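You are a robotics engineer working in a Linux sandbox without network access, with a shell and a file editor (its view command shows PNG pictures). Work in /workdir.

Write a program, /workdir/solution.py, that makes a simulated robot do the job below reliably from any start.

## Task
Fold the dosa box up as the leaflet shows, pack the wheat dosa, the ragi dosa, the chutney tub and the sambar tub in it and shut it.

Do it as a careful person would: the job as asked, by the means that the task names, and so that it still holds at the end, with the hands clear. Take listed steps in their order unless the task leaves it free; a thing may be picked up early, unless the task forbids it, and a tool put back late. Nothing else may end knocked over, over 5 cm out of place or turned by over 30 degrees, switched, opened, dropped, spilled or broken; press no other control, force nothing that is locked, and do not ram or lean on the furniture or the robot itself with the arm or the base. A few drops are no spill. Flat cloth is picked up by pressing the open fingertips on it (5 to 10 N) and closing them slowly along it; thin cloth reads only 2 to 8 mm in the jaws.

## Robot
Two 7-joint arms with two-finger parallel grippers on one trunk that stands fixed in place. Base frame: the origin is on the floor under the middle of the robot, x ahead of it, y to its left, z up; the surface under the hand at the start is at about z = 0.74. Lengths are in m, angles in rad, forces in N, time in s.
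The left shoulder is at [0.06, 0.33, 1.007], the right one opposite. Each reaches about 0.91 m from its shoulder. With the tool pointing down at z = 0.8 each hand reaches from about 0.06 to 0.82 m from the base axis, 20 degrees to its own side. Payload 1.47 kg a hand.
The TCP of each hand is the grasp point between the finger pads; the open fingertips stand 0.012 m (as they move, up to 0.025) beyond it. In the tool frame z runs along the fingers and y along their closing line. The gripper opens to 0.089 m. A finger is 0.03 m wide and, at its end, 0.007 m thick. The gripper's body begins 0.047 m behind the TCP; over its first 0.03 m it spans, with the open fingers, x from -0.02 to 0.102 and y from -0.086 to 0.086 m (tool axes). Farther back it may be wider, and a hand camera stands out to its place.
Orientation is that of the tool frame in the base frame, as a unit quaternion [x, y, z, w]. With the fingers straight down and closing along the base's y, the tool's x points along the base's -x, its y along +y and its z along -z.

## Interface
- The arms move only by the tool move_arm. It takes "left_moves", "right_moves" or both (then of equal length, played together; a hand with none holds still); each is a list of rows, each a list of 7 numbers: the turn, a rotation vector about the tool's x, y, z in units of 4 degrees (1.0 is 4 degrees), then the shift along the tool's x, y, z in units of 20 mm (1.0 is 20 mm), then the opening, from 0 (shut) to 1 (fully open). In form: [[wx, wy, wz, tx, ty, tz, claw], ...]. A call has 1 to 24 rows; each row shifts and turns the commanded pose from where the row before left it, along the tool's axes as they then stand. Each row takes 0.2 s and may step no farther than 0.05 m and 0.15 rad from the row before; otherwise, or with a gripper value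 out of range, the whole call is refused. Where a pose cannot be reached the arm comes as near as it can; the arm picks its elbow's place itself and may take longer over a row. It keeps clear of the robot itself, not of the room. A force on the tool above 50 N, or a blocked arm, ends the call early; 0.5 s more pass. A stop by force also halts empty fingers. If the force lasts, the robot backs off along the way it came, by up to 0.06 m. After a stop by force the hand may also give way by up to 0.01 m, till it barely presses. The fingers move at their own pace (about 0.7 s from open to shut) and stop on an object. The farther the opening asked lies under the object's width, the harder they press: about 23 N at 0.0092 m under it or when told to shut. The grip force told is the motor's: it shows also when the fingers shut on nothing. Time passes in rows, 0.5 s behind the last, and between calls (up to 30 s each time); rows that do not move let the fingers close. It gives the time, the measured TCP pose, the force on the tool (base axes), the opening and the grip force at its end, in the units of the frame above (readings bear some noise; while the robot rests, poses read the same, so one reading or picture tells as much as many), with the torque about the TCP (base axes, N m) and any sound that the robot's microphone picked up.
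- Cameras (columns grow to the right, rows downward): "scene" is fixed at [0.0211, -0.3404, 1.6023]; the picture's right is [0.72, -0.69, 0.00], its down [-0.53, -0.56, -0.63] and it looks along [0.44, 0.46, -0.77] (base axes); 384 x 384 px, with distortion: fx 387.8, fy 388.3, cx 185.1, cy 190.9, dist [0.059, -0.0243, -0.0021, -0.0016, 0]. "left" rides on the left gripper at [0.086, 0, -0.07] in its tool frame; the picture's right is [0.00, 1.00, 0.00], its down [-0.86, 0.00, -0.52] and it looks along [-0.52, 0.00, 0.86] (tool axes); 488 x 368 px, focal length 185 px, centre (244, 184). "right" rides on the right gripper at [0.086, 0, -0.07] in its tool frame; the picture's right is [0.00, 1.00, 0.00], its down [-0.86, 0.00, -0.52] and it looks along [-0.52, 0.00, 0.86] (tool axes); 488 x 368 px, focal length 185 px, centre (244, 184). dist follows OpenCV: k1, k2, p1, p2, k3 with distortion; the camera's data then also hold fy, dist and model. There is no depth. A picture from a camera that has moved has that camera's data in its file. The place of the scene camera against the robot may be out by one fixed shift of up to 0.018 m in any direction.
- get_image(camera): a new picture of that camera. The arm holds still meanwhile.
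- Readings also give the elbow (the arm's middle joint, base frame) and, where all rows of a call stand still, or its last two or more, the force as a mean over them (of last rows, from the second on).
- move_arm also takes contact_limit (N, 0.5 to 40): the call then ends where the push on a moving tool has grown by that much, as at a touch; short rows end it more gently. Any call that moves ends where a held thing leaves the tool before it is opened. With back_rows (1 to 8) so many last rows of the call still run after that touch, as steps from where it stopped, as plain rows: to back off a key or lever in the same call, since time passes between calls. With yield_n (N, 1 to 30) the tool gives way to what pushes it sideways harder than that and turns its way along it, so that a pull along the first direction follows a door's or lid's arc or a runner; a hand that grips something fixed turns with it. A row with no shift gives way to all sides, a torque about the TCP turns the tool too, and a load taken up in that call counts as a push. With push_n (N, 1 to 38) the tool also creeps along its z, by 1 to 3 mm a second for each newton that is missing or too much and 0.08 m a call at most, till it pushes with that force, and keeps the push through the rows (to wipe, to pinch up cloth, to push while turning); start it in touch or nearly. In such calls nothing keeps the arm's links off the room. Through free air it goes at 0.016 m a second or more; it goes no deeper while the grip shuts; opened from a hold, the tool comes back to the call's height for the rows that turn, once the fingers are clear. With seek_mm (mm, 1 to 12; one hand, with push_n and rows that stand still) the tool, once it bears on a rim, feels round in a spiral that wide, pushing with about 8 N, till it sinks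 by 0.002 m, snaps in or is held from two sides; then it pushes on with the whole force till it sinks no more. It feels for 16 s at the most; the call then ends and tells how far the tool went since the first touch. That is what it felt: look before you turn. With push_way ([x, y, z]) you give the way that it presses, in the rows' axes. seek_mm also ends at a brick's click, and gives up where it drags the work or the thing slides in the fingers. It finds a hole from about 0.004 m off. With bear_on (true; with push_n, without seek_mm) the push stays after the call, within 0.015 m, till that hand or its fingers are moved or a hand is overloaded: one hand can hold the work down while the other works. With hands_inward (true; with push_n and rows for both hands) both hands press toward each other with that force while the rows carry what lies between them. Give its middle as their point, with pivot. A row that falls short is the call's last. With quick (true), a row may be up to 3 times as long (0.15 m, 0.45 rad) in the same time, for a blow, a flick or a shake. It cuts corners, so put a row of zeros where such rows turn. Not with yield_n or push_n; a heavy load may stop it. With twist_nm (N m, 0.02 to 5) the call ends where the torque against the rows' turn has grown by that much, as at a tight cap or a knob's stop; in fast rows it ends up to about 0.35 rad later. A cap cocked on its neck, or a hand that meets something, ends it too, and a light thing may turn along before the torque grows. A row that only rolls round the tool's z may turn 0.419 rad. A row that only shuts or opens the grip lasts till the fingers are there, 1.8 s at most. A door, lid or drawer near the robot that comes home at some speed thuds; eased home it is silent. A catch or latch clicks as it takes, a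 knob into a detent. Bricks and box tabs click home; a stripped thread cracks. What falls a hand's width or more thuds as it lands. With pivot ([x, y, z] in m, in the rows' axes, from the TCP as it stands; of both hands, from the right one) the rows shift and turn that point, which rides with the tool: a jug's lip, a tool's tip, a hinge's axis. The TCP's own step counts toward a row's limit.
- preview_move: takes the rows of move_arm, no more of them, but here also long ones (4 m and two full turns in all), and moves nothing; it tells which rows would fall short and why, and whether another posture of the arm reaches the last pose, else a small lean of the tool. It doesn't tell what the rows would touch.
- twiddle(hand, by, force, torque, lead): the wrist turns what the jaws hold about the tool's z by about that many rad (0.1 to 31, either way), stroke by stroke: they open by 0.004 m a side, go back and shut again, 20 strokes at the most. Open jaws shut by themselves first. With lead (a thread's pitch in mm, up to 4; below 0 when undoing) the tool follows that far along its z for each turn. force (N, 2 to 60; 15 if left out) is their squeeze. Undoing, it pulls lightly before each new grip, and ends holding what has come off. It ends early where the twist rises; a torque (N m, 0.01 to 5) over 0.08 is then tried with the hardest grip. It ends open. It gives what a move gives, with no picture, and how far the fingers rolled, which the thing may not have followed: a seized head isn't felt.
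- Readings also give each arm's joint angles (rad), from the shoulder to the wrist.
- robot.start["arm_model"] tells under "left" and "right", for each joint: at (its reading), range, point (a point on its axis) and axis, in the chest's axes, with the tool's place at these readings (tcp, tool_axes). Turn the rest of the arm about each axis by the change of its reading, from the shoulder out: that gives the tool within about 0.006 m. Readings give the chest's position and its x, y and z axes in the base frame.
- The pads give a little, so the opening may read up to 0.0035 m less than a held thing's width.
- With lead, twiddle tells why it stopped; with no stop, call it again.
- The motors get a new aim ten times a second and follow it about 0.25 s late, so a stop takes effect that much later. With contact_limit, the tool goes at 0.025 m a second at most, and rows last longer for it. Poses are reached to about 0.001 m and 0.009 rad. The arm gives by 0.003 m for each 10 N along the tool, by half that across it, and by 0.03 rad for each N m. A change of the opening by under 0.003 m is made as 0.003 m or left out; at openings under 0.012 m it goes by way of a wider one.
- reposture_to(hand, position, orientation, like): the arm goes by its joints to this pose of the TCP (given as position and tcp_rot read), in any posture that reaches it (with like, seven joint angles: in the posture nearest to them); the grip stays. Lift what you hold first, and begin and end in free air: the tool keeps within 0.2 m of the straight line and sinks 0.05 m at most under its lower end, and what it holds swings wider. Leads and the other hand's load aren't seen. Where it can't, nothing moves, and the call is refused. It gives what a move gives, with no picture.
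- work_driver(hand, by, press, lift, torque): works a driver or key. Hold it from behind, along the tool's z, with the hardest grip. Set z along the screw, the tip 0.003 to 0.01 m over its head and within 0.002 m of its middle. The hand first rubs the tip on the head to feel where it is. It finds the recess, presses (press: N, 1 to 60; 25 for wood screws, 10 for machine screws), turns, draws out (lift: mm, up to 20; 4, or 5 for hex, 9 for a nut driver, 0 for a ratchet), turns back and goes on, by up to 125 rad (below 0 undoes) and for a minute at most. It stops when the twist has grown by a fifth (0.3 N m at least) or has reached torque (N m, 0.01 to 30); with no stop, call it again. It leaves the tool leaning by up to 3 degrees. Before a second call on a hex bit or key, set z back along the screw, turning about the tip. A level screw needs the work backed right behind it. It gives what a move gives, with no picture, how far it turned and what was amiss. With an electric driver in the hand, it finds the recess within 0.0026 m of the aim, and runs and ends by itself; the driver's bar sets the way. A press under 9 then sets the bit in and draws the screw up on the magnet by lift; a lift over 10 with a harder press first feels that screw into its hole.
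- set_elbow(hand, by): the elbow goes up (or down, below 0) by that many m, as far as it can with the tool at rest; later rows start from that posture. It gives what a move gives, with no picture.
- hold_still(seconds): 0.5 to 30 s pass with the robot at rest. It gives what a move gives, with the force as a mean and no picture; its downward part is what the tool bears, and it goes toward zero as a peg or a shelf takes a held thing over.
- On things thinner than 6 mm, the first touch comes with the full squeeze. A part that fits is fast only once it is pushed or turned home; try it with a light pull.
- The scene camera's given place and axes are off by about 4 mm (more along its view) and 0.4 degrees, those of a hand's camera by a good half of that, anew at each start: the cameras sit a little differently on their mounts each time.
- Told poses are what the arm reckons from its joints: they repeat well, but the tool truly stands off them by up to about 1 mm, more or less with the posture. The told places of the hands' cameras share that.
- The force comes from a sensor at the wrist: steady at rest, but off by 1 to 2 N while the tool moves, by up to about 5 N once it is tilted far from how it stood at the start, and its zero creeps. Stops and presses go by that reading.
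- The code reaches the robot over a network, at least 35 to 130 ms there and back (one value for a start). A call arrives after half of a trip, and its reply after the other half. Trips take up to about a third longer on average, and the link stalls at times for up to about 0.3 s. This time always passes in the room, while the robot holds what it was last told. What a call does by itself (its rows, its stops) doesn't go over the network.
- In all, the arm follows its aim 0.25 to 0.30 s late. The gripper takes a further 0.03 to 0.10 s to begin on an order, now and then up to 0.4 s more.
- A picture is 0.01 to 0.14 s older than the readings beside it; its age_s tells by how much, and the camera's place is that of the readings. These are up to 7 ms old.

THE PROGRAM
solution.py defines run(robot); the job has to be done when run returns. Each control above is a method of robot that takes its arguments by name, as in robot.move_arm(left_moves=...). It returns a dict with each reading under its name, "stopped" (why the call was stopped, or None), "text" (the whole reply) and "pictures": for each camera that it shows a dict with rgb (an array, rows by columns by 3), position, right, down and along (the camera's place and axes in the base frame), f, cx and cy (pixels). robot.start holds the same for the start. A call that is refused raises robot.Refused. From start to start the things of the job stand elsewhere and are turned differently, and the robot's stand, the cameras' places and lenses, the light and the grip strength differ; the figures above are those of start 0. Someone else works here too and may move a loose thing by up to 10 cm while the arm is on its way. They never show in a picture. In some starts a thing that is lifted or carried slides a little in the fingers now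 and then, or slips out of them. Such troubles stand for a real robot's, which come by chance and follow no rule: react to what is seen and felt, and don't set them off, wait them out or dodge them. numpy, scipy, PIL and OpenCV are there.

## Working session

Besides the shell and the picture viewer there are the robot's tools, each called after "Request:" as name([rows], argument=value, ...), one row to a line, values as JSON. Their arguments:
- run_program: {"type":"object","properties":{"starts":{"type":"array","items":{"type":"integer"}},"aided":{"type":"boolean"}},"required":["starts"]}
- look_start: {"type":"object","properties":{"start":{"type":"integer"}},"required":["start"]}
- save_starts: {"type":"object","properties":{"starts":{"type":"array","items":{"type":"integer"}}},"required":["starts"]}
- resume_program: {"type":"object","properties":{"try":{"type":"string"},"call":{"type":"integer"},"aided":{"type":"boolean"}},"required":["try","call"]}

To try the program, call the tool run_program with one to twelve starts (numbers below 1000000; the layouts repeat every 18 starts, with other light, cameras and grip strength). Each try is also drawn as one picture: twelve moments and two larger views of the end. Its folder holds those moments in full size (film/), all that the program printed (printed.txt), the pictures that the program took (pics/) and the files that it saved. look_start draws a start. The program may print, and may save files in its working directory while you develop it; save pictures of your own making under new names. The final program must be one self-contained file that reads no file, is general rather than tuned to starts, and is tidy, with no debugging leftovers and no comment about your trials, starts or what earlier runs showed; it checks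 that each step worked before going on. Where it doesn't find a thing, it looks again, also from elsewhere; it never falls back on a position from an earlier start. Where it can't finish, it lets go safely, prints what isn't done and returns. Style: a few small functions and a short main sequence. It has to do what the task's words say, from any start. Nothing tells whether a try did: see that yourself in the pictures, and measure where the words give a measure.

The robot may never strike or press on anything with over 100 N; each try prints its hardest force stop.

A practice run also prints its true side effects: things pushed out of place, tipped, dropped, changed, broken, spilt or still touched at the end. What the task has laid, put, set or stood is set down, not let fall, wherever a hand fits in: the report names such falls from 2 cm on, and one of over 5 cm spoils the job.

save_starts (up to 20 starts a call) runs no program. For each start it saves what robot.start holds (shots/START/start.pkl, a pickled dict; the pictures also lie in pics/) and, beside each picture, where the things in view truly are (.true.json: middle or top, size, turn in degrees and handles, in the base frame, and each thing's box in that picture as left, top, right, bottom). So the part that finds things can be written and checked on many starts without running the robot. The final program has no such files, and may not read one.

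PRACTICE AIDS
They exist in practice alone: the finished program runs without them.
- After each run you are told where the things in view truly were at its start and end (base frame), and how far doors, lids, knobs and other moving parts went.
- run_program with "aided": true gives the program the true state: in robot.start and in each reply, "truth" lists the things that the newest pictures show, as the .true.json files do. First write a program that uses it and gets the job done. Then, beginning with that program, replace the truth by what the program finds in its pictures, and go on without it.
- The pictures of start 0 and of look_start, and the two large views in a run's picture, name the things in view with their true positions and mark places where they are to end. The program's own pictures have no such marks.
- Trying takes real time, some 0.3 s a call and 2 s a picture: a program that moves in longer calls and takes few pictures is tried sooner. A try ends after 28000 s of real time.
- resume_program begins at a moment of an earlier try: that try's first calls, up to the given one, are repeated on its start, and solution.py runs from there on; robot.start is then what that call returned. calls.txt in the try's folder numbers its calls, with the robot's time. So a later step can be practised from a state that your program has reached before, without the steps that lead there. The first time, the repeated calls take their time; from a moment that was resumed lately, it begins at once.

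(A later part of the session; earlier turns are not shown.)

View /tmp/packed.png

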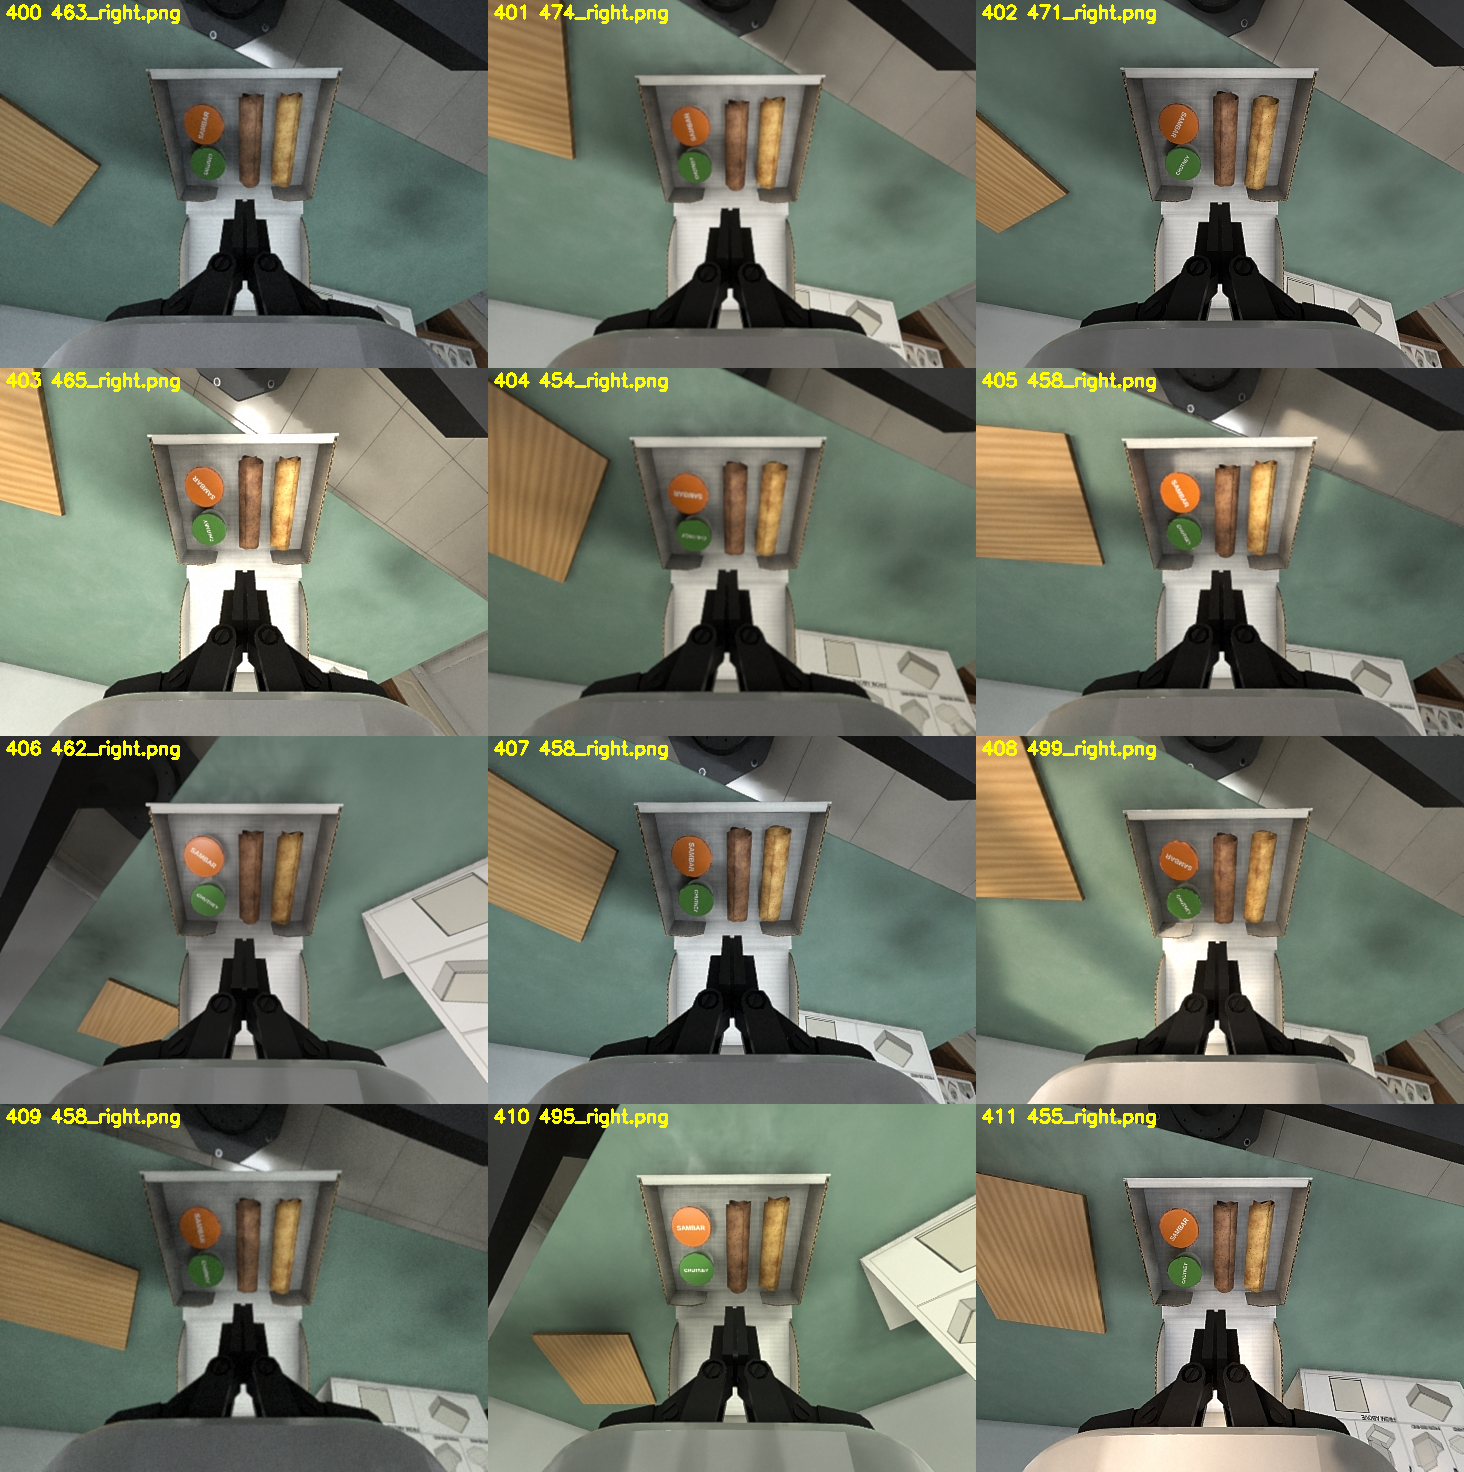

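View /tmp/ends.png

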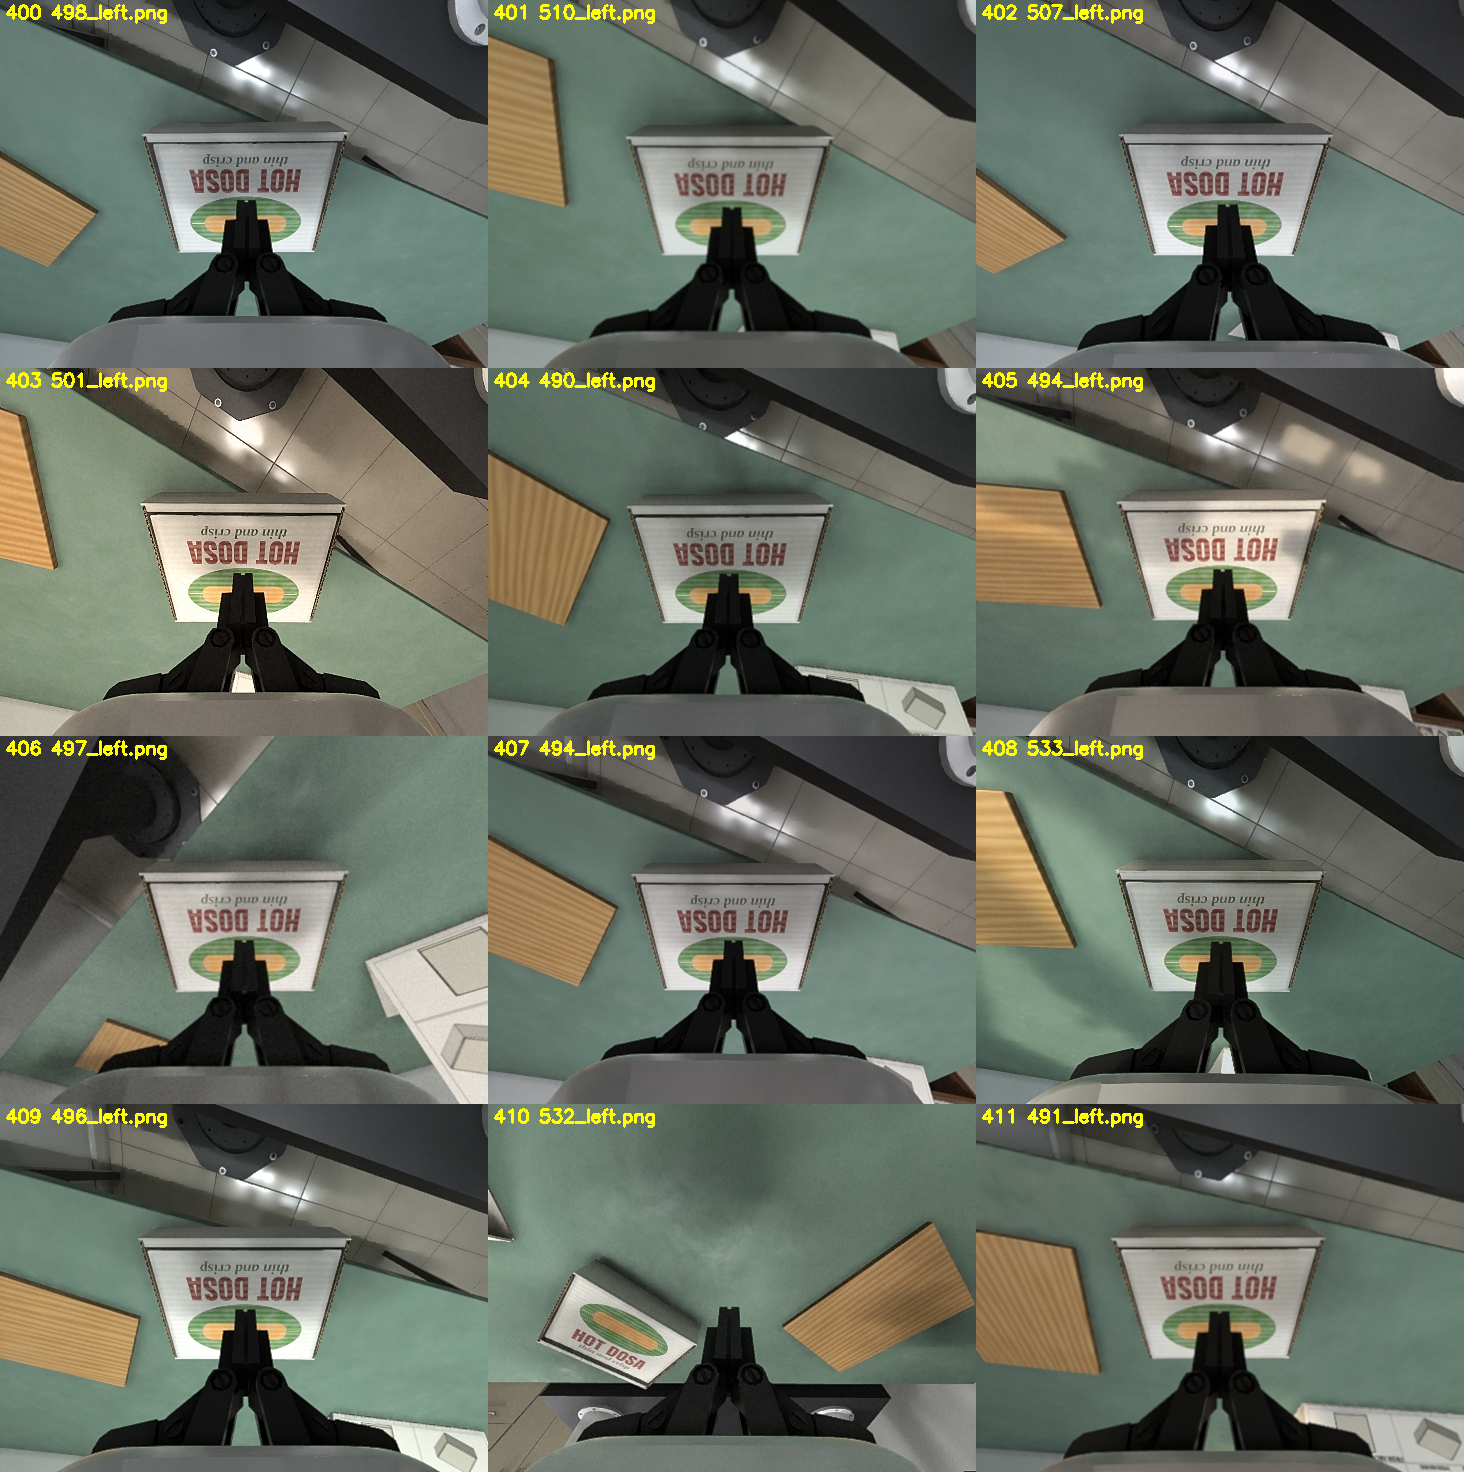

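Request:
run_program(starts=[412,413,414,415,416,417,520,521,522,523,524,525], aided=false)

```text
start 412: the program ran to its end; ended at 845 s after 447 calls; force stops 0; side effects: none; picture: runs/072_start412/film.png
truly, at the start (base frame, m): dosa box middle [0.444, 0.145, 0.741], turned -106.0 degrees; wheat dosa middle [0.355, -0.196, 0.765], turned -114.0 degrees; dosa box inside top [0.445, 0.144, 0.743], turned -106.0 degrees; ragi dosa middle [0.417, -0.228, 0.765], turned -119.0 degrees; chutney tub middle [0.521, -0.231, 0.767], turned -117.0 degrees; sambar tub middle [0.479, -0.311, 0.767], turned -117.0 degrees; dosa box right side middle [0.409, 0.024, 0.741], turned to 0.0 degrees (shut 90.0, open 0.0); parts board middle [0.438, -0.239, 0.745], turned -117.0 degrees; dosa box right front ear middle [0.301, 0.055, 0.741], turned to -0.0 degrees (shut 90.0, open 0.0); dosa box right back ear middle [0.515, -0.006, 0.741], turned to 0.0 degrees (shut 90.0, open 0.0); dosa box front wall middle [0.337, 0.175, 0.741], turned to -0.0 degrees (shut 90.0, open 0.0); dosa box wall top middle [0.311, 0.183, 0.741], turned to -0.0 degrees (shut 90.0, open 0.0); dosa box back wall middle [0.55, 0.114, 0.741], turned to -0.0 degrees (shut 90.0, open 0.0); dosa box inner wall middle [0.285, 0.19, 0.741], turned to -0.0 degrees (shut 90.0, open 0.0); dosa box right lid wing middle [0.623, -0.027, 0.741], turned to 0.0 degrees (shut 90.0, open 0.0); dosa box left side middle [0.478, 0.266, 0.741], turned to 0.0 degrees (shut 90.0, open 0.0)
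truly, at the end (base frame, m): dosa box inside top [0.397, 0.186, 0.743], turned -131.0 degrees; dosa box wall top middle [0.333, 0.242, 0.789], turned to 92.1 degrees (shut 90.0, open 0.0); dosa box lid middle [0.401, 0.183, 0.786], turned to 94.2 degrees (shut 90.0, open 0.0); dosa box lid flap middle [0.339, 0.237, 0.764], turned to 85.5 degrees (shut 90.0, open 0.0); dosa box front wall middle [0.331, 0.245, 0.766], turned to 89.4 degrees (shut 90.0, open 0.0); dosa box right lid wing middle [0.335, 0.111, 0.768], turned to 88.0 degrees (shut 90.0, open 0.0); dosa box left lid wing middle [0.463, 0.257, 0.768], turned to 90.2 degrees (shut 90.0, open 0.0); dosa box right side middle [0.329, 0.111, 0.766], turned to 89.5 degrees (shut 90.0, open 0.0); dosa box left side middle [0.463, 0.263, 0.766], turned to 90.5 degrees (shut 90.0, open 0.0); dosa box back wall middle [0.461, 0.129, 0.766], turned to 87.9 degrees (shut 90.0, open 0.0); dosa box right back ear middle [0.409, 0.076, 0.766], turned to 89.4 degrees (shut 90.0, open 0.0); parts board middle [0.438, -0.239, 0.745], turned -117.0 degrees
truly, parts that move: dosa box right side turns from 90 (shut) to 0 (open) degrees: 0 at the start, 0 to 148.1 on the way, 89.5 at the end; dosa box right front ear turns from 90 (shut) to 0 (open) degrees: -0 at the start, -34 to 144.4 on the way, 89.6 at the end; dosa box right back ear turns from 90 (shut) to 0 (open) degrees: 0 at the start, -33.9 to 144 on the way, 89.4 at the end; dosa box front wall turns from 90 (shut) to 0 (open) degrees: -0 at the start, -0 to 90.7 on the way, 89.4 at the end; dosa box wall top turns from 90 (shut) to 0 (open) degrees: -0 at the start, -0 to 97.5 on the way, 92.1 at the end; dosa box back wall turns from 90 (shut) to 0 (open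) degrees: -0 at the start, -0 to 90.5 on the way, 87.9 at the end; dosa box inner wall turns from 90 (shut) to 0 (open) degrees: -0 at the start, -0 to 109.7 on the way, 87 at the end; dosa box right lid wing turns from 90 (shut) to 0 (open) degrees: 0 at the start, 0 to 149 on the way, 88 at the end
The box is folded, packed and shut.

start 413: the program ran to its end; ended at 800 s after 441 calls; force stops 0; side effects: none; picture: runs/072_start413/film.png
truly, at the start (base frame, m): dosa box middle [0.52, 0.2, 0.741], turned -118.0 degrees; wheat dosa middle [0.395, -0.221, 0.765], turned -34.0 degrees; dosa box inside top [0.521, 0.199, 0.743], turned -118.0 degrees; ragi dosa middle [0.437, -0.165, 0.765], turned -39.0 degrees; chutney tub middle [0.458, -0.063, 0.767], turned -37.0 degrees; sambar tub middle [0.53, -0.118, 0.767], turned -37.0 degrees; parts board middle [0.452, -0.146, 0.745], turned -37.0 degrees; dosa box right front ear middle [0.362, 0.141, 0.741], turned to -0.0 degrees (shut 90.0, open 0.0); dosa box right back ear middle [0.559, 0.038, 0.741], turned to 0.0 degrees (shut 90.0, open 0.0); dosa box right side middle [0.461, 0.089, 0.741], turned to 0.0 degrees (shut 90.0, open 0.0); dosa box front wall middle [0.421, 0.252, 0.741], turned to -0.0 degrees (shut 90.0, open 0.0); dosa box wall top middle [0.397, 0.264, 0.741], turned to -0.0 degrees (shut 90.0, open 0.0); dosa box inner wall middle [0.373, 0.277, 0.741], turned to -0.0 degrees (shut 90.0, open 0.0); dosa box right lid wing middle [0.66, -0.004, 0.741], turned to 0.0 degrees (shut 90.0, open 0.0); dosa box back wall middle [0.618, 0.149, 0.741], turned to -0.0 degrees (shut 90.0, open 0.0); dosa box left front ear middle [0.478, 0.364, 0.741], turned to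 -0.0 degrees (shut 90.0, open 0.0)
truly, at the end (base frame, m): dosa box wall top middle [0.272, 0.142, 0.79], turned to 89.2 degrees (shut 90.0, open 0.0); dosa box lid middle [0.358, 0.169, 0.789], turned to 93.1 degrees (shut 90.0, open 0.0); dosa box lid flap middle [0.28, 0.144, 0.769], turned to 86.6 degrees (shut 90.0, open 0.0); dosa box inner wall middle [0.275, 0.143, 0.766], turned to 89.9 degrees (shut 90.0, open 0.0); dosa box front wall middle [0.269, 0.141, 0.766], turned to 89.4 degrees (shut 90.0, open 0.0); dosa box left lid wing middle [0.326, 0.261, 0.77], turned to 89.8 degrees (shut 90.0, open 0.0); dosa box right lid wing middle [0.385, 0.075, 0.77], turned to 88.0 degrees (shut 90.0, open 0.0); dosa box left side middle [0.321, 0.264, 0.766], turned to 90.0 degrees (shut 90.0, open 0.0); dosa box right side middle [0.382, 0.07, 0.766], turned to 89.8 degrees (shut 90.0, open 0.0); dosa box back wall middle [0.435, 0.194, 0.766], turned to 87.4 degrees (shut 90.0, open 0.0); parts board middle [0.452, -0.146, 0.745], turned -37.0 degrees
truly, parts that move: dosa box right front ear turns from 90 (shut) to 0 (open) degrees: -0 at the start, -41.2 to 143.5 on the way, 89.6 at the end; dosa box right back ear turns from 90 (shut) to 0 (open) degrees: 0 at the start, -41.2 to 148.1 on the way, 89.4 at the end; dosa box right side turns from 90 (shut) to 0 (open) degrees: 0 at the start, 0 to 149.8 on the way, 89.8 at the end; dosa box front wall turns from 90 (shut) to 0 (open) degrees: -0 at the start, -0 to 90.6 on the way, 89.4 at the end; dosa box wall top turns from 90 (shut) to 0 (open) degrees: -0 at the start, -0 to 97.6 on the way, 89.2 at the end; dosa box inner wall turns from 90 (shut) to 0 (open) degrees: -0 at the start, -0 to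 101.6 on the way, 89.9 at the end; dosa box right lid wing turns from 90 (shut) to 0 (open) degrees: 0 at the start, 0 to 149 on the way, 88 at the end; dosa box back wall turns from 90 (shut) to 0 (open) degrees: -0 at the start, -0.1 to 90.5 on the way, 87.4 at the end
The box is folded, packed and shut.

start 414: the program ran to its end; ended at 885 s after 472 calls; force stops 0; side effects: none; picture: runs/072_start414/film.png
truly, at the start (base frame, m): dosa box middle [0.447, 0.21, 0.741], turned -105.0 degrees; wheat dosa middle [0.412, -0.051, 0.765], turned -161.0 degrees; dosa box inside top [0.448, 0.209, 0.743], turned -105.0 degrees; ragi dosa middle [0.431, -0.118, 0.765], turned -166.0 degrees; chutney tub middle [0.501, -0.195, 0.767], turned -164.0 degrees; sambar tub middle [0.414, -0.221, 0.767], turned -164.0 degrees; dosa box right side middle [0.414, 0.088, 0.741], turned to 0.0 degrees (shut 90.0, open 0.0); dosa box right front ear middle [0.306, 0.118, 0.741], turned to -0.0 degrees (shut 90.0, open 0.0); parts board middle [0.438, -0.141, 0.745], turned -164.0 degrees; dosa box front wall middle [0.34, 0.238, 0.741], turned to -0.0 degrees (shut 90.0, open 0.0); dosa box wall top middle [0.313, 0.245, 0.741], turned to -0.0 degrees (shut 90.0, open 0.0); dosa box right back ear middle [0.521, 0.06, 0.741], turned to 0.0 degrees (shut 90.0, open 0.0); dosa box inner wall middle [0.287, 0.252, 0.741], turned to -0.0 degrees (shut 90.0, open 0.0); dosa box back wall middle [0.554, 0.181, 0.741], turned to -0.0 degrees (shut 90.0, open 0.0); dosa box left side middle [0.479, 0.331, 0.741], turned to 0.0 degrees (shut 90.0, open 0.0); dosa box left front ear middle [0.371, 0.36, 0.741], turned to -0.0 degrees (shut 90.0, open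 0.0)
truly, at the end (base frame, m): dosa box inside top [0.361, 0.174, 0.743], turned -71.0 degrees; dosa box wall top middle [0.28, 0.146, 0.79], turned to 90.2 degrees (shut 90.0, open 0.0); dosa box lid middle [0.366, 0.175, 0.788], turned to 93.0 degrees (shut 90.0, open 0.0); dosa box lid flap middle [0.288, 0.148, 0.767], turned to 86.7 degrees (shut 90.0, open 0.0); dosa box inner wall middle [0.284, 0.147, 0.766], turned to 89.0 degrees (shut 90.0, open 0.0); dosa box front wall middle [0.277, 0.144, 0.766], turned to 89.4 degrees (shut 90.0, open 0.0); dosa box left lid wing middle [0.331, 0.266, 0.77], turned to 89.5 degrees (shut 90.0, open 0.0); dosa box left side middle [0.326, 0.269, 0.766], turned to 89.3 degrees (shut 90.0, open 0.0); dosa box right side middle [0.393, 0.077, 0.766], turned to 90.1 degrees (shut 90.0, open 0.0); dosa box back wall middle [0.442, 0.202, 0.766], turned to 87.8 degrees (shut 90.0, open 0.0); parts board middle [0.438, -0.141, 0.745], turned -164.0 degrees
truly, parts that move: dosa box right side turns from 90 (shut) to 0 (open) degrees: 0 at the start, 0 to 149.2 on the way, 90.1 at the end; dosa box right front ear turns from 90 (shut) to 0 (open) degrees: -0 at the start, -38.6 to 144.5 on the way, 89.6 at the end; dosa box front wall turns from 90 (shut) to 0 (open) degrees: -0 at the start, -0 to 90.6 on the way, 89.4 at the end; dosa box wall top turns from 90 (shut) to 0 (open) degrees: -0 at the start, -0 to 97.8 on the way, 90.2 at the end; dosa box right back ear turns from 90 (shut) to 0 (open) degrees: 0 at the start, -38.6 to 144.7 on the way, 89.5 at the end; dosa box inner wall turns from 90 (shut) to 0 (open) degrees: -0 at the start, -0 to 109.4 on the way, 89 at the end; dosa box back wall turns from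 90 (shut) to 0 (open) degrees: -0 at the start, -0.1 to 90.5 on the way, 87.8 at the end; dosa box left side turns from 90 (shut) to 0 (open) degrees: 0 at the start, 0 to 147.5 on the way, 89.3 at the end
Trying again: stopped in row 14 (right hand): the held thing left the tool; the commanded pose is now the measured one
The box is folded, packed and shut.

start 415: the program ran to its end; ended at 1108 s after 582 calls; force stops 0; side effects: none; picture: runs/072_start415/film.png
truly, at the start (base frame, m): dosa box middle [0.571, 0.182, 0.741], turned 8.0 degrees; wheat dosa middle [0.756, -0.179, 0.765], turned 103.0 degrees; dosa box inside top [0.571, 0.184, 0.743], turned 8.0 degrees; ragi dosa middle [0.688, -0.191, 0.765], turned 98.0 degrees; chutney tub middle [0.603, -0.252, 0.767], turned 100.0 degrees; sambar tub middle [0.587, -0.164, 0.767], turned 100.0 degrees; dosa box left side middle [0.447, 0.165, 0.741], turned to 0.0 degrees (shut 90.0, open 0.0); dosa box left front ear middle [0.463, 0.053, 0.741], turned to -0.0 degrees (shut 90.0, open 0.0); dosa box left back ear middle [0.432, 0.274, 0.741], turned to 0.0 degrees (shut 90.0, open 0.0); dosa box front wall middle [0.587, 0.072, 0.741], turned to -0.0 degrees (shut 90.0, open 0.0); dosa box wall top middle [0.59, 0.045, 0.741], turned to -0.0 degrees (shut 90.0, open 0.0); dosa box inner wall middle [0.594, 0.019, 0.741], turned to -0.0 degrees (shut 90.0, open 0.0); dosa box back wall middle [0.556, 0.292, 0.741], turned to -0.0 degrees (shut 90.0, open 0.0); dosa box left lid wing middle [0.426, 0.383, 0.741], turned to 0.0 degrees (shut 90.0, open 0.0); dosa box right side middle [0.696, 0.2, 0.741], turned to 0.0 degrees (shut 90.0, open 0.0); dosa box right front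 ear middle [0.711, 0.088, 0.741], turned to -0.0 degrees (shut 90.0, open 0.0)
truly, at the end (base frame, m): dosa box wall top middle [0.565, -0.027, 0.79], turned to 89.2 degrees (shut 90.0, open 0.0); dosa box lid middle [0.543, 0.061, 0.787], turned to 93.2 degrees (shut 90.0, open 0.0); dosa box inner wall middle [0.564, -0.023, 0.766], turned to 90.0 degrees (shut 90.0, open 0.0); dosa box lid flap middle [0.563, -0.019, 0.765], turned to 86.7 degrees (shut 90.0, open 0.0); dosa box front wall middle [0.565, -0.03, 0.766], turned to 89.4 degrees (shut 90.0, open 0.0); dosa box left lid wing middle [0.449, 0.034, 0.769], turned to 88.2 degrees (shut 90.0, open 0.0); dosa box left side middle [0.446, 0.03, 0.766], turned to 89.9 degrees (shut 90.0, open 0.0); dosa box right side middle [0.643, 0.079, 0.766], turned to 89.4 degrees (shut 90.0, open 0.0); dosa box back wall middle [0.523, 0.139, 0.766], turned to 88.3 degrees (shut 90.0, open 0.0); parts board middle [0.664, -0.196, 0.745], turned 100.0 degrees
truly, parts that move: dosa box left side turns from 90 (shut) to 0 (open) degrees: 0 at the start, 0 to 148.2 on the way, 89.9 at the end; dosa box left front ear turns from 90 (shut) to 0 (open) degrees: -0 at the start, -34.6 to 144.4 on the way, 89.6 at the end; dosa box left back ear turns from 90 (shut) to 0 (open) degrees: 0 at the start, -34.5 to 141.5 on the way, 89.5 at the end; dosa box front wall turns from 90 (shut) to 0 (open) degrees: -0 at the start, -0 to 90.6 on the way, 89.4 at the end; dosa box wall top turns from 90 (shut) to 0 (open) degrees: -0 at the start, -0 to 97.5 on the way, 89.2 at the end; dosa box inner wall turns from 90 (shut) to 0 (open) degrees: -0 at the start, -0 to 109.1 on the way, 90 at the end; dosa box back wall turns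 from 90 (shut) to 0 (open) degrees: -0 at the start, -0.3 to 90.5 on the way, 88.3 at the end; dosa box left lid wing turns from 90 (shut) to 0 (open) degrees: 0 at the start, 0 to 149 on the way, 88.2 at the end
Trying again: stopped in row 5 (right hand): the held thing left the tool; the commanded pose is now the measured one
Trying again: stopped in row 16 (right hand): the held thing left the tool; the commanded pose is now the measured one
The box is folded, packed and shut.

start 416: the program ran to its end; ended at 869 s after 458 calls; force stops 0; side effects: none; picture: runs/072_start416/film.png
truly, at the start (base frame, m): dosa box middle [0.449, 0.197, 0.741], turned -123.0 degrees; wheat dosa middle [0.581, -0.2, 0.765], turned 70.0 degrees; dosa box inside top [0.45, 0.196, 0.743], turned -123.0 degrees; ragi dosa middle [0.517, -0.173, 0.765], turned 65.0 degrees; chutney tub middle [0.413, -0.179, 0.767], turned 67.0 degrees; sambar tub middle [0.447, -0.096, 0.767], turned 67.0 degrees; parts board middle [0.495, -0.164, 0.745], turned 67.0 degrees; dosa box front wall middle [0.356, 0.257, 0.741], turned to -0.0 degrees (shut 90.0, open 0.0); dosa box right side middle [0.381, 0.091, 0.741], turned to 0.0 degrees (shut 90.0, open 0.0); dosa box back wall middle [0.542, 0.137, 0.741], turned to -0.0 degrees (shut 90.0, open 0.0); dosa box wall top middle [0.333, 0.272, 0.741], turned to -0.0 degrees (shut 90.0, open 0.0); dosa box right front ear middle [0.286, 0.152, 0.741], turned to -0.0 degrees (shut 90.0, open 0.0); dosa box left side middle [0.517, 0.302, 0.741], turned to 0.0 degrees (shut 90.0, open 0.0); dosa box inner wall middle [0.31, 0.286, 0.741], turned to -0.0 degrees (shut 90.0, open 0.0); dosa box right back ear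 middle [0.474, 0.031, 0.741], turned to 0.0 degrees (shut 90.0, open 0.0); dosa box left front ear middle [0.423, 0.363, 0.741], turned to -0.0 degrees (shut 90.0, open 0.0)
truly, at the end (base frame, m): dosa box wall top middle [0.278, 0.152, 0.79], turned to 89.3 degrees (shut 90.0, open 0.0); dosa box lid middle [0.362, 0.185, 0.789], turned to 93.1 degrees (shut 90.0, open 0.0); dosa box lid flap middle [0.285, 0.155, 0.768], turned to 86.5 degrees (shut 90.0, open 0.0); dosa box inner wall middle [0.281, 0.153, 0.766], turned to 89.9 degrees (shut 90.0, open 0.0); dosa box front wall middle [0.275, 0.151, 0.766], turned to 89.4 degrees (shut 90.0, open 0.0); dosa box left lid wing middle [0.325, 0.274, 0.77], turned to 89.9 degrees (shut 90.0, open 0.0); dosa box left side middle [0.319, 0.277, 0.766], turned to 90.3 degrees (shut 90.0, open 0.0); dosa box right side middle [0.392, 0.087, 0.766], turned to 89.8 degrees (shut 90.0, open 0.0); dosa box back wall middle [0.438, 0.213, 0.766], turned to 87.4 degrees (shut 90.0, open 0.0); parts board middle [0.495, -0.164, 0.745], turned 67.0 degrees
truly, parts that move: dosa box front wall turns from 90 (shut) to 0 (open) degrees: -0 at the start, -0 to 90.6 on the way, 89.4 at the end; dosa box right side turns from 90 (shut) to 0 (open) degrees: 0 at the start, 0 to 147.4 on the way, 89.8 at the end; dosa box back wall turns from 90 (shut) to 0 (open) degrees: -0 at the start, -0.1 to 90.5 on the way, 87.4 at the end; dosa box wall top turns from 90 (shut) to 0 (open) degrees: -0 at the start, -0 to 97.6 on the way, 89.3 at the end; dosa box right front ear turns from 90 (shut) to 0 (open) degrees: -0 at the start, -30.8 to 153.1 on the way, 89.6 at the end; dosa box left side turns from 90 (shut) to 0 (open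) degrees: 0 at the start, 0 to 146.5 on the way, 90.3 at the end; dosa box inner wall turns from 90 (shut) to 0 (open) degrees: -0 at the start, -0 to 109.7 on the way, 89.9 at the end; dosa box right back ear turns from 90 (shut) to 0 (open) degrees: 0 at the start, -30.8 to 144.7 on the way, 89.4 at the end
The box is folded, packed and shut.

start 417: the program ran to its end; ended at 837 s after 462 calls; force stops 0; side effects: none; picture: runs/072_start417/film.png
truly, at the start (base frame, m): dosa box middle [0.475, 0.211, 0.741], turned -91.0 degrees; wheat dosa middle [0.352, -0.209, 0.765], turned -15.0 degrees; dosa box inside top [0.476, 0.211, 0.743], turned -91.0 degrees; ragi dosa middle [0.374, -0.143, 0.765], turned -20.0 degrees; chutney tub middle [0.359, -0.039, 0.767], turned -18.0 degrees; sambar tub middle [0.445, -0.067, 0.767], turned -18.0 degrees; dosa box front wall middle [0.364, 0.212, 0.741], turned to -0.0 degrees (shut 90.0, open 0.0); dosa box right side middle [0.473, 0.085, 0.741], turned to 0.0 degrees (shut 90.0, open 0.0); dosa box wall top middle [0.337, 0.212, 0.741], turned to -0.0 degrees (shut 90.0, open 0.0); dosa box back wall middle [0.585, 0.209, 0.741], turned to -0.0 degrees (shut 90.0, open 0.0); dosa box left side middle [0.476, 0.336, 0.741], turned to 0.0 degrees (shut 90.0, open 0.0); parts board middle [0.381, -0.12, 0.745], turned -18.0 degrees; dosa box right front ear middle [0.361, 0.086, 0.741], turned to -0.0 degrees (shut 90.0, open 0.0); dosa box inner wall middle [0.31, 0.212, 0.741], turned to -0.0 degrees (shut 90.0, open 0.0); dosa box right back ear middle [0.583, 0.084, 0.741], turned to 0.0 degrees (shut 90.0, open 0.0); dosa box left front ear middle [0.364, 0.337, 0.741], turned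 to -0.0 degrees (shut 90.0, open 0.0)
truly, at the end (base frame, m): dosa box wall top middle [0.288, 0.151, 0.789], turned to 91.3 degrees (shut 90.0, open 0.0); dosa box lid middle [0.372, 0.185, 0.788], turned to 93.5 degrees (shut 90.0, open 0.0); dosa box lid flap middle [0.296, 0.155, 0.767], turned to 86.1 degrees (shut 90.0, open 0.0); dosa box inner wall middle [0.292, 0.153, 0.766], turned to 87.8 degrees (shut 90.0, open 0.0); dosa box front wall middle [0.285, 0.15, 0.766], turned to 89.4 degrees (shut 90.0, open 0.0); dosa box left lid wing middle [0.334, 0.274, 0.769], turned to 91.0 degrees (shut 90.0, open 0.0); dosa box left side middle [0.328, 0.277, 0.766], turned to 89.4 degrees (shut 90.0, open 0.0); dosa box right side middle [0.403, 0.088, 0.766], turned to 90.1 degrees (shut 90.0, open 0.0); parts board middle [0.381, -0.12, 0.745], turned -18.0 degrees
truly, parts that move: dosa box front wall turns from 90 (shut) to 0 (open) degrees: -0 at the start, -0 to 90.6 on the way, 89.4 at the end; dosa box right side turns from 90 (shut) to 0 (open) degrees: 0 at the start, 0 to 148.5 on the way, 90.1 at the end; dosa box wall top turns from 90 (shut) to 0 (open) degrees: -0 at the start, -0 to 98.3 on the way, 91.3 at the end; dosa box back wall turns from 90 (shut) to 0 (open) degrees: -0 at the start, -0 to 90.5 on the way, 87.5 at the end; dosa box left side turns from 90 (shut) to 0 (open) degrees: 0 at the start, 0 to 147.8 on the way, 89.4 at the end; dosa box right front ear turns from 90 (shut) to 0 (open) degrees: -0 at the start, -35.8 to 145.6 on the way, 89.6 at the end; dosa box inner wall turns from 90 (shut) to 0 (open) degrees: -0 at the start, -0 to 109 on the way, 87.8 at the end; dosa box right back ear turns from 90 (shut) to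 0 (open) degrees: 0 at the start, -35.8 to 152.7 on the way, 89.4 at the end
The box is folded, packed and shut.

start 520: the program ran to its end; ended at 825 s after 445 calls; force stops 0; side effects: none; picture: runs/072_start520/film.png
truly, at the start (base frame, m): dosa box middle [0.444, 0.145, 0.741], turned -106.0 degrees; wheat dosa middle [0.355, -0.196, 0.765], turned -114.0 degrees; dosa box inside top [0.445, 0.144, 0.743], turned -106.0 degrees; ragi dosa middle [0.417, -0.228, 0.765], turned -119.0 degrees; chutney tub middle [0.521, -0.231, 0.767], turned -117.0 degrees; sambar tub middle [0.479, -0.311, 0.767], turned -117.0 degrees; dosa box right side middle [0.409, 0.024, 0.741], turned to 0.0 degrees (shut 90.0, open 0.0); dosa box back wall middle [0.55, 0.114, 0.741], turned to -0.0 degrees (shut 90.0, open 0.0); dosa box right back ear middle [0.515, -0.006, 0.741], turned to 0.0 degrees (shut 90.0, open 0.0); dosa box front wall middle [0.337, 0.175, 0.741], turned to -0.0 degrees (shut 90.0, open 0.0); dosa box right front ear middle [0.301, 0.055, 0.741], turned to -0.0 degrees (shut 90.0, open 0.0); dosa box wall top middle [0.311, 0.183, 0.741], turned to -0.0 degrees (shut 90.0, open 0.0); dosa box left side middle [0.478, 0.266, 0.741], turned to 0.0 degrees (shut 90.0, open 0.0); dosa box left back ear middle [0.584, 0.235, 0.741], turned to 0.0 degrees (shut 90.0, open 0.0); dosa box inner wall middle [0.285, 0.19, 0.741], turned to -0.0 degrees (shut 90.0, open 0.0); dosa box lid middle [0.652, 0.085, 0.741], turned to 0.0 degrees (shut 90.0, open 0.0)
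truly, at the end (base frame, m): dosa box wall top middle [0.331, 0.234, 0.79], turned to 89.2 degrees (shut 90.0, open 0.0); dosa box lid middle [0.4, 0.175, 0.788], turned to 93.5 degrees (shut 90.0, open 0.0); dosa box lid flap middle [0.338, 0.229, 0.767], turned to 86.2 degrees (shut 90.0, open 0.0); dosa box front wall middle [0.329, 0.237, 0.766], turned to 89.4 degrees (shut 90.0, open 0.0); dosa box left lid wing middle [0.461, 0.25, 0.77], turned to 90.3 degrees (shut 90.0, open 0.0); dosa box right lid wing middle [0.333, 0.103, 0.77], turned to 88.3 degrees (shut 90.0, open 0.0); dosa box left side middle [0.461, 0.256, 0.766], turned to 90.1 degrees (shut 90.0, open 0.0); dosa box right side middle [0.328, 0.103, 0.766], turned to 90.0 degrees (shut 90.0, open 0.0); dosa box back wall middle [0.46, 0.122, 0.766], turned to 87.4 degrees (shut 90.0, open 0.0); dosa box right back ear middle [0.408, 0.068, 0.765], turned to 89.4 degrees (shut 90.0, open 0.0); parts board middle [0.438, -0.239, 0.745], turned -117.0 degrees
truly, parts that move: dosa box right side turns from 90 (shut) to 0 (open) degrees: 0 at the start, 0 to 147 on the way, 90 at the end; dosa box back wall turns from 90 (shut) to 0 (open) degrees: -0 at the start, -0.2 to 90.5 on the way, 87.4 at the end; dosa box right back ear turns from 90 (shut) to 0 (open) degrees: 0 at the start, -28.9 to 146.8 on the way, 89.4 at the end; dosa box front wall turns from 90 (shut) to 0 (open) degrees: -0 at the start, -0 to 90.6 on the way, 89.4 at the end; dosa box right front ear turns from 90 (shut) to 0 (open) degrees: -0 at the start, -29 to 143.8 on the way, 89.6 at the end; dosa box wall top turns from 90 (shut) to 0 (open) degrees: -0 at the start, -0 to 97.8 on the way, 89.2 at the end; dosa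 box left side turns from 90 (shut) to 0 (open) degrees: 0 at the start, 0 to 147.5 on the way, 90.1 at the end; dosa box left back ear turns from 90 (shut) to 0 (open) degrees: 0 at the start, -31.1 to 147.1 on the way, 89.4 at the end
The box is folded, packed and shut.

start 521: the program ran to its end; ended at 832 s after 450 calls; force stops 0; side effects: none; picture: runs/072_start521/film.png
truly, at the start (base frame, m): dosa box middle [0.52, 0.2, 0.741], turned -118.0 degrees; wheat dosa middle [0.395, -0.221, 0.765], turned -34.0 degrees; dosa box inside top [0.521, 0.199, 0.743], turned -118.0 degrees; ragi dosa middle [0.437, -0.165, 0.765], turned -39.0 degrees; chutney tub middle [0.458, -0.063, 0.767], turned -37.0 degrees; sambar tub middle [0.53, -0.118, 0.767], turned -37.0 degrees; parts board middle [0.452, -0.146, 0.745], turned -37.0 degrees; dosa box right side middle [0.461, 0.089, 0.741], turned to 0.0 degrees (shut 90.0, open 0.0); dosa box right front ear middle [0.362, 0.141, 0.741], turned to -0.0 degrees (shut 90.0, open 0.0); dosa box front wall middle [0.421, 0.252, 0.741], turned to -0.0 degrees (shut 90.0, open 0.0); dosa box wall top middle [0.397, 0.264, 0.741], turned to -0.0 degrees (shut 90.0, open 0.0); dosa box inner wall middle [0.373, 0.277, 0.741], turned to -0.0 degrees (shut 90.0, open 0.0); dosa box right back ear middle [0.559, 0.038, 0.741], turned to 0.0 degrees (shut 90.0, open 0.0); dosa box back wall middle [0.618, 0.149, 0.741], turned to -0.0 degrees (shut 90.0, open 0.0); dosa box left side middle [0.578, 0.312, 0.741], turned to 0.0 degrees (shut 90.0, open 0.0); dosa box left front ear middle [0.478, 0.364, 0.741], turned to -0.0 degrees (shut 90.0, open 0.0)
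truly, at the end (base frame, m): dosa box wall top middle [0.285, 0.157, 0.79], turned to 88.9 degrees (shut 90.0, open 0.0); dosa box lid middle [0.369, 0.191, 0.788], turned to 93.6 degrees (shut 90.0, open 0.0); dosa box lid flap middle [0.293, 0.16, 0.767], turned to 86.1 degrees (shut 90.0, open 0.0); dosa box inner wall middle [0.289, 0.158, 0.766], turned to 90.2 degrees (shut 90.0, open 0.0); dosa box front wall middle [0.282, 0.156, 0.766], turned to 89.4 degrees (shut 90.0, open 0.0); dosa box left lid wing middle [0.33, 0.28, 0.769], turned to 89.7 degrees (shut 90.0, open 0.0); dosa box left side middle [0.324, 0.283, 0.766], turned to 89.8 degrees (shut 90.0, open 0.0); dosa box right side middle [0.401, 0.095, 0.766], turned to 89.7 degrees (shut 90.0, open 0.0); dosa box back wall middle [0.444, 0.222, 0.766], turned to 87.4 degrees (shut 90.0, open 0.0); parts board middle [0.452, -0.146, 0.745], turned -37.0 degrees
truly, parts that move: dosa box right side turns from 90 (shut) to 0 (open) degrees: 0 at the start, 0 to 148 on the way, 89.7 at the end; dosa box right front ear turns from 90 (shut) to 0 (open) degrees: -0 at the start, -33.9 to 152.5 on the way, 89.6 at the end; dosa box front wall turns from 90 (shut) to 0 (open) degrees: -0 at the start, -0 to 90.6 on the way, 89.4 at the end; dosa box wall top turns from 90 (shut) to 0 (open) degrees: -0 at the start, -0 to 97.7 on the way, 88.9 at the end; dosa box inner wall turns from 90 (shut) to 0 (open) degrees: -0 at the start, -0 to 109.8 on the way, 90.2 at the end; dosa box right back ear turns from 90 (shut) to 0 (open) degrees: 0 at the start, -33.8 to 146.8 on the way, 89.4 at the end; dosa box back wall turns from 90 (shut) to 0 (open) degrees: -0 at the start, -0 to 90.5 on the way, 87.4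 at the end; dosa box left side turns from 90 (shut) to 0 (open) degrees: 0 at the start, 0 to 146.6 on the way, 89.8 at the end
The box is folded, packed and shut.

start 522: the program ran to its end; ended at 871 s after 445 calls; force stops 0; side effects: none; picture: runs/072_start522/film.png
truly, at the start (base frame, m): dosa box middle [0.447, 0.21, 0.741], turned -105.0 degrees; wheat dosa middle [0.412, -0.051, 0.765], turned -161.0 degrees; dosa box inside top [0.448, 0.209, 0.743], turned -105.0 degrees; ragi dosa middle [0.431, -0.118, 0.765], turned -166.0 degrees; chutney tub middle [0.501, -0.195, 0.767], turned -164.0 degrees; sambar tub middle [0.414, -0.221, 0.767], turned -164.0 degrees; dosa box right side middle [0.414, 0.088, 0.741], turned to 0.0 degrees (shut 90.0, open 0.0); dosa box right back ear middle [0.521, 0.06, 0.741], turned to 0.0 degrees (shut 90.0, open 0.0); dosa box back wall middle [0.554, 0.181, 0.741], turned to -0.0 degrees (shut 90.0, open 0.0); dosa box right front ear middle [0.306, 0.118, 0.741], turned to -0.0 degrees (shut 90.0, open 0.0); dosa box front wall middle [0.34, 0.238, 0.741], turned to -0.0 degrees (shut 90.0, open 0.0); dosa box wall top middle [0.313, 0.245, 0.741], turned to -0.0 degrees (shut 90.0, open 0.0); dosa box right lid wing middle [0.629, 0.041, 0.741], turned to 0.0 degrees (shut 90.0, open 0.0); parts board middle [0.438, -0.141, 0.745], turned -164.0 degrees; dosa box lid middle [0.656, 0.154, 0.741], turned to 0.0 degrees (shut 90.0, open 0.0); dosa box inner wall middle [0.287, 0.252, 0.741], turned to -0.0 degrees (shut 90.0, open 0.0)
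truly, at the end (base frame, m): dosa box wall top middle [0.289, 0.148, 0.79], turned to 89.5 degrees (shut 90.0, open 0.0); dosa box lid middle [0.373, 0.181, 0.788], turned to 92.7 degrees (shut 90.0, open 0.0); dosa box lid flap middle [0.296, 0.151, 0.767], turned to 87.1 degrees (shut 90.0, open 0.0); dosa box inner wall middle [0.293, 0.15, 0.766], turned to 89.6 degrees (shut 90.0, open 0.0); dosa box front wall middle [0.286, 0.147, 0.766], turned to 89.4 degrees (shut 90.0, open 0.0); dosa box left lid wing middle [0.335, 0.27, 0.77], turned to 89.2 degrees (shut 90.0, open 0.0); dosa box left side middle [0.33, 0.273, 0.766], turned to 89.3 degrees (shut 90.0, open 0.0); dosa box right side middle [0.404, 0.084, 0.766], turned to 90.1 degrees (shut 90.0, open 0.0); dosa box back wall middle [0.448, 0.21, 0.766], turned to 88.1 degrees (shut 90.0, open 0.0); parts board middle [0.438, -0.141, 0.745], turned -164.0 degrees
truly, parts that move: dosa box right side turns from 90 (shut) to 0 (open) degrees: 0 at the start, 0 to 147.2 on the way, 90.1 at the end; dosa box right back ear turns from 90 (shut) to 0 (open) degrees: 0 at the start, -29.9 to 145.8 on the way, 89.5 at the end; dosa box back wall turns from 90 (shut) to 0 (open) degrees: -0 at the start, -0.4 to 90.5 on the way, 88.1 at the end; dosa box right front ear turns from 90 (shut) to 0 (open) degrees: -0 at the start, -29.9 to 145 on the way, 89.6 at the end; dosa box front wall turns from 90 (shut) to 0 (open) degrees: -0 at the start, -0 to 90.6 on the way, 89.4 at the end; dosa box wall top turns from 90 (shut) to 0 (open) degrees: -0 at the start, -0 to 97.6 on the way, 89.5 at the end; dosa box right lid wing turns from 90 (shut) to 0 (open) degrees: 0 at the start, 0 to 149.2 on the way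, 88.3 at the end; dosa box lid turns from 90 (shut) to 0 (open) degrees: 0 at the start, -0.9 to 92.7 on the way, 92.7 at the end
The box is folded, packed and shut.

start 523: the program ran to its end; ended at 945 s after 507 calls; force stops 0; side effects: none; picture: runs/072_start523/film.png
truly, at the start (base frame, m): dosa box middle [0.571, 0.182, 0.741], turned 8.0 degrees; wheat dosa middle [0.756, -0.179, 0.765], turned 103.0 degrees; dosa box inside top [0.571, 0.184, 0.743], turned 8.0 degrees; ragi dosa middle [0.688, -0.191, 0.765], turned 98.0 degrees; chutney tub middle [0.603, -0.252, 0.767], turned 100.0 degrees; sambar tub middle [0.587, -0.164, 0.767], turned 100.0 degrees; dosa box left side middle [0.447, 0.165, 0.741], turned to 0.0 degrees (shut 90.0, open 0.0); dosa box left front ear middle [0.463, 0.053, 0.741], turned to -0.0 degrees (shut 90.0, open 0.0); dosa box front wall middle [0.587, 0.072, 0.741], turned to -0.0 degrees (shut 90.0, open 0.0); dosa box left back ear middle [0.432, 0.274, 0.741], turned to 0.0 degrees (shut 90.0, open 0.0); dosa box wall top middle [0.59, 0.045, 0.741], turned to -0.0 degrees (shut 90.0, open 0.0); dosa box back wall middle [0.556, 0.292, 0.741], turned to -0.0 degrees (shut 90.0, open 0.0); dosa box inner wall middle [0.594, 0.019, 0.741], turned to -0.0 degrees (shut 90.0, open 0.0); dosa box right side middle [0.696, 0.2, 0.741], turned to 0.0 degrees (shut 90.0, open 0.0); dosa box left lid wing middle [0.426, 0.383, 0.741], turned to 0.0 degrees (shut 90.0, open 0.0); dosa box right front ear middle [0.711, 0.088, 0.741], turned to -0.0 degrees (shut 90.0, open 0.0)
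truly, at the end (base frame, m): dosa box wall top middle [0.443, 0.261, 0.79], turned to 89.4 degrees (shut 90.0, open 0.0); dosa box lid middle [0.493, 0.185, 0.788], turned to 93.5 degrees (shut 90.0, open 0.0); dosa box lid flap middle [0.448, 0.254, 0.767], turned to 86.2 degrees (shut 90.0, open 0.0); dosa box front wall middle [0.441, 0.263, 0.766], turned to 89.4 degrees (shut 90.0, open 0.0); dosa box left lid wing middle [0.573, 0.241, 0.77], turned to 88.2 degrees (shut 90.0, open 0.0); dosa box right side middle [0.404, 0.135, 0.766], turned to 90.1 degrees (shut 90.0, open 0.0); dosa box left side middle [0.574, 0.246, 0.766], turned to 90.0 degrees (shut 90.0, open 0.0); dosa box back wall middle [0.537, 0.117, 0.766], turned to 87.4 degrees (shut 90.0, open 0.0); parts board middle [0.664, -0.196, 0.745], turned 100.0 degrees
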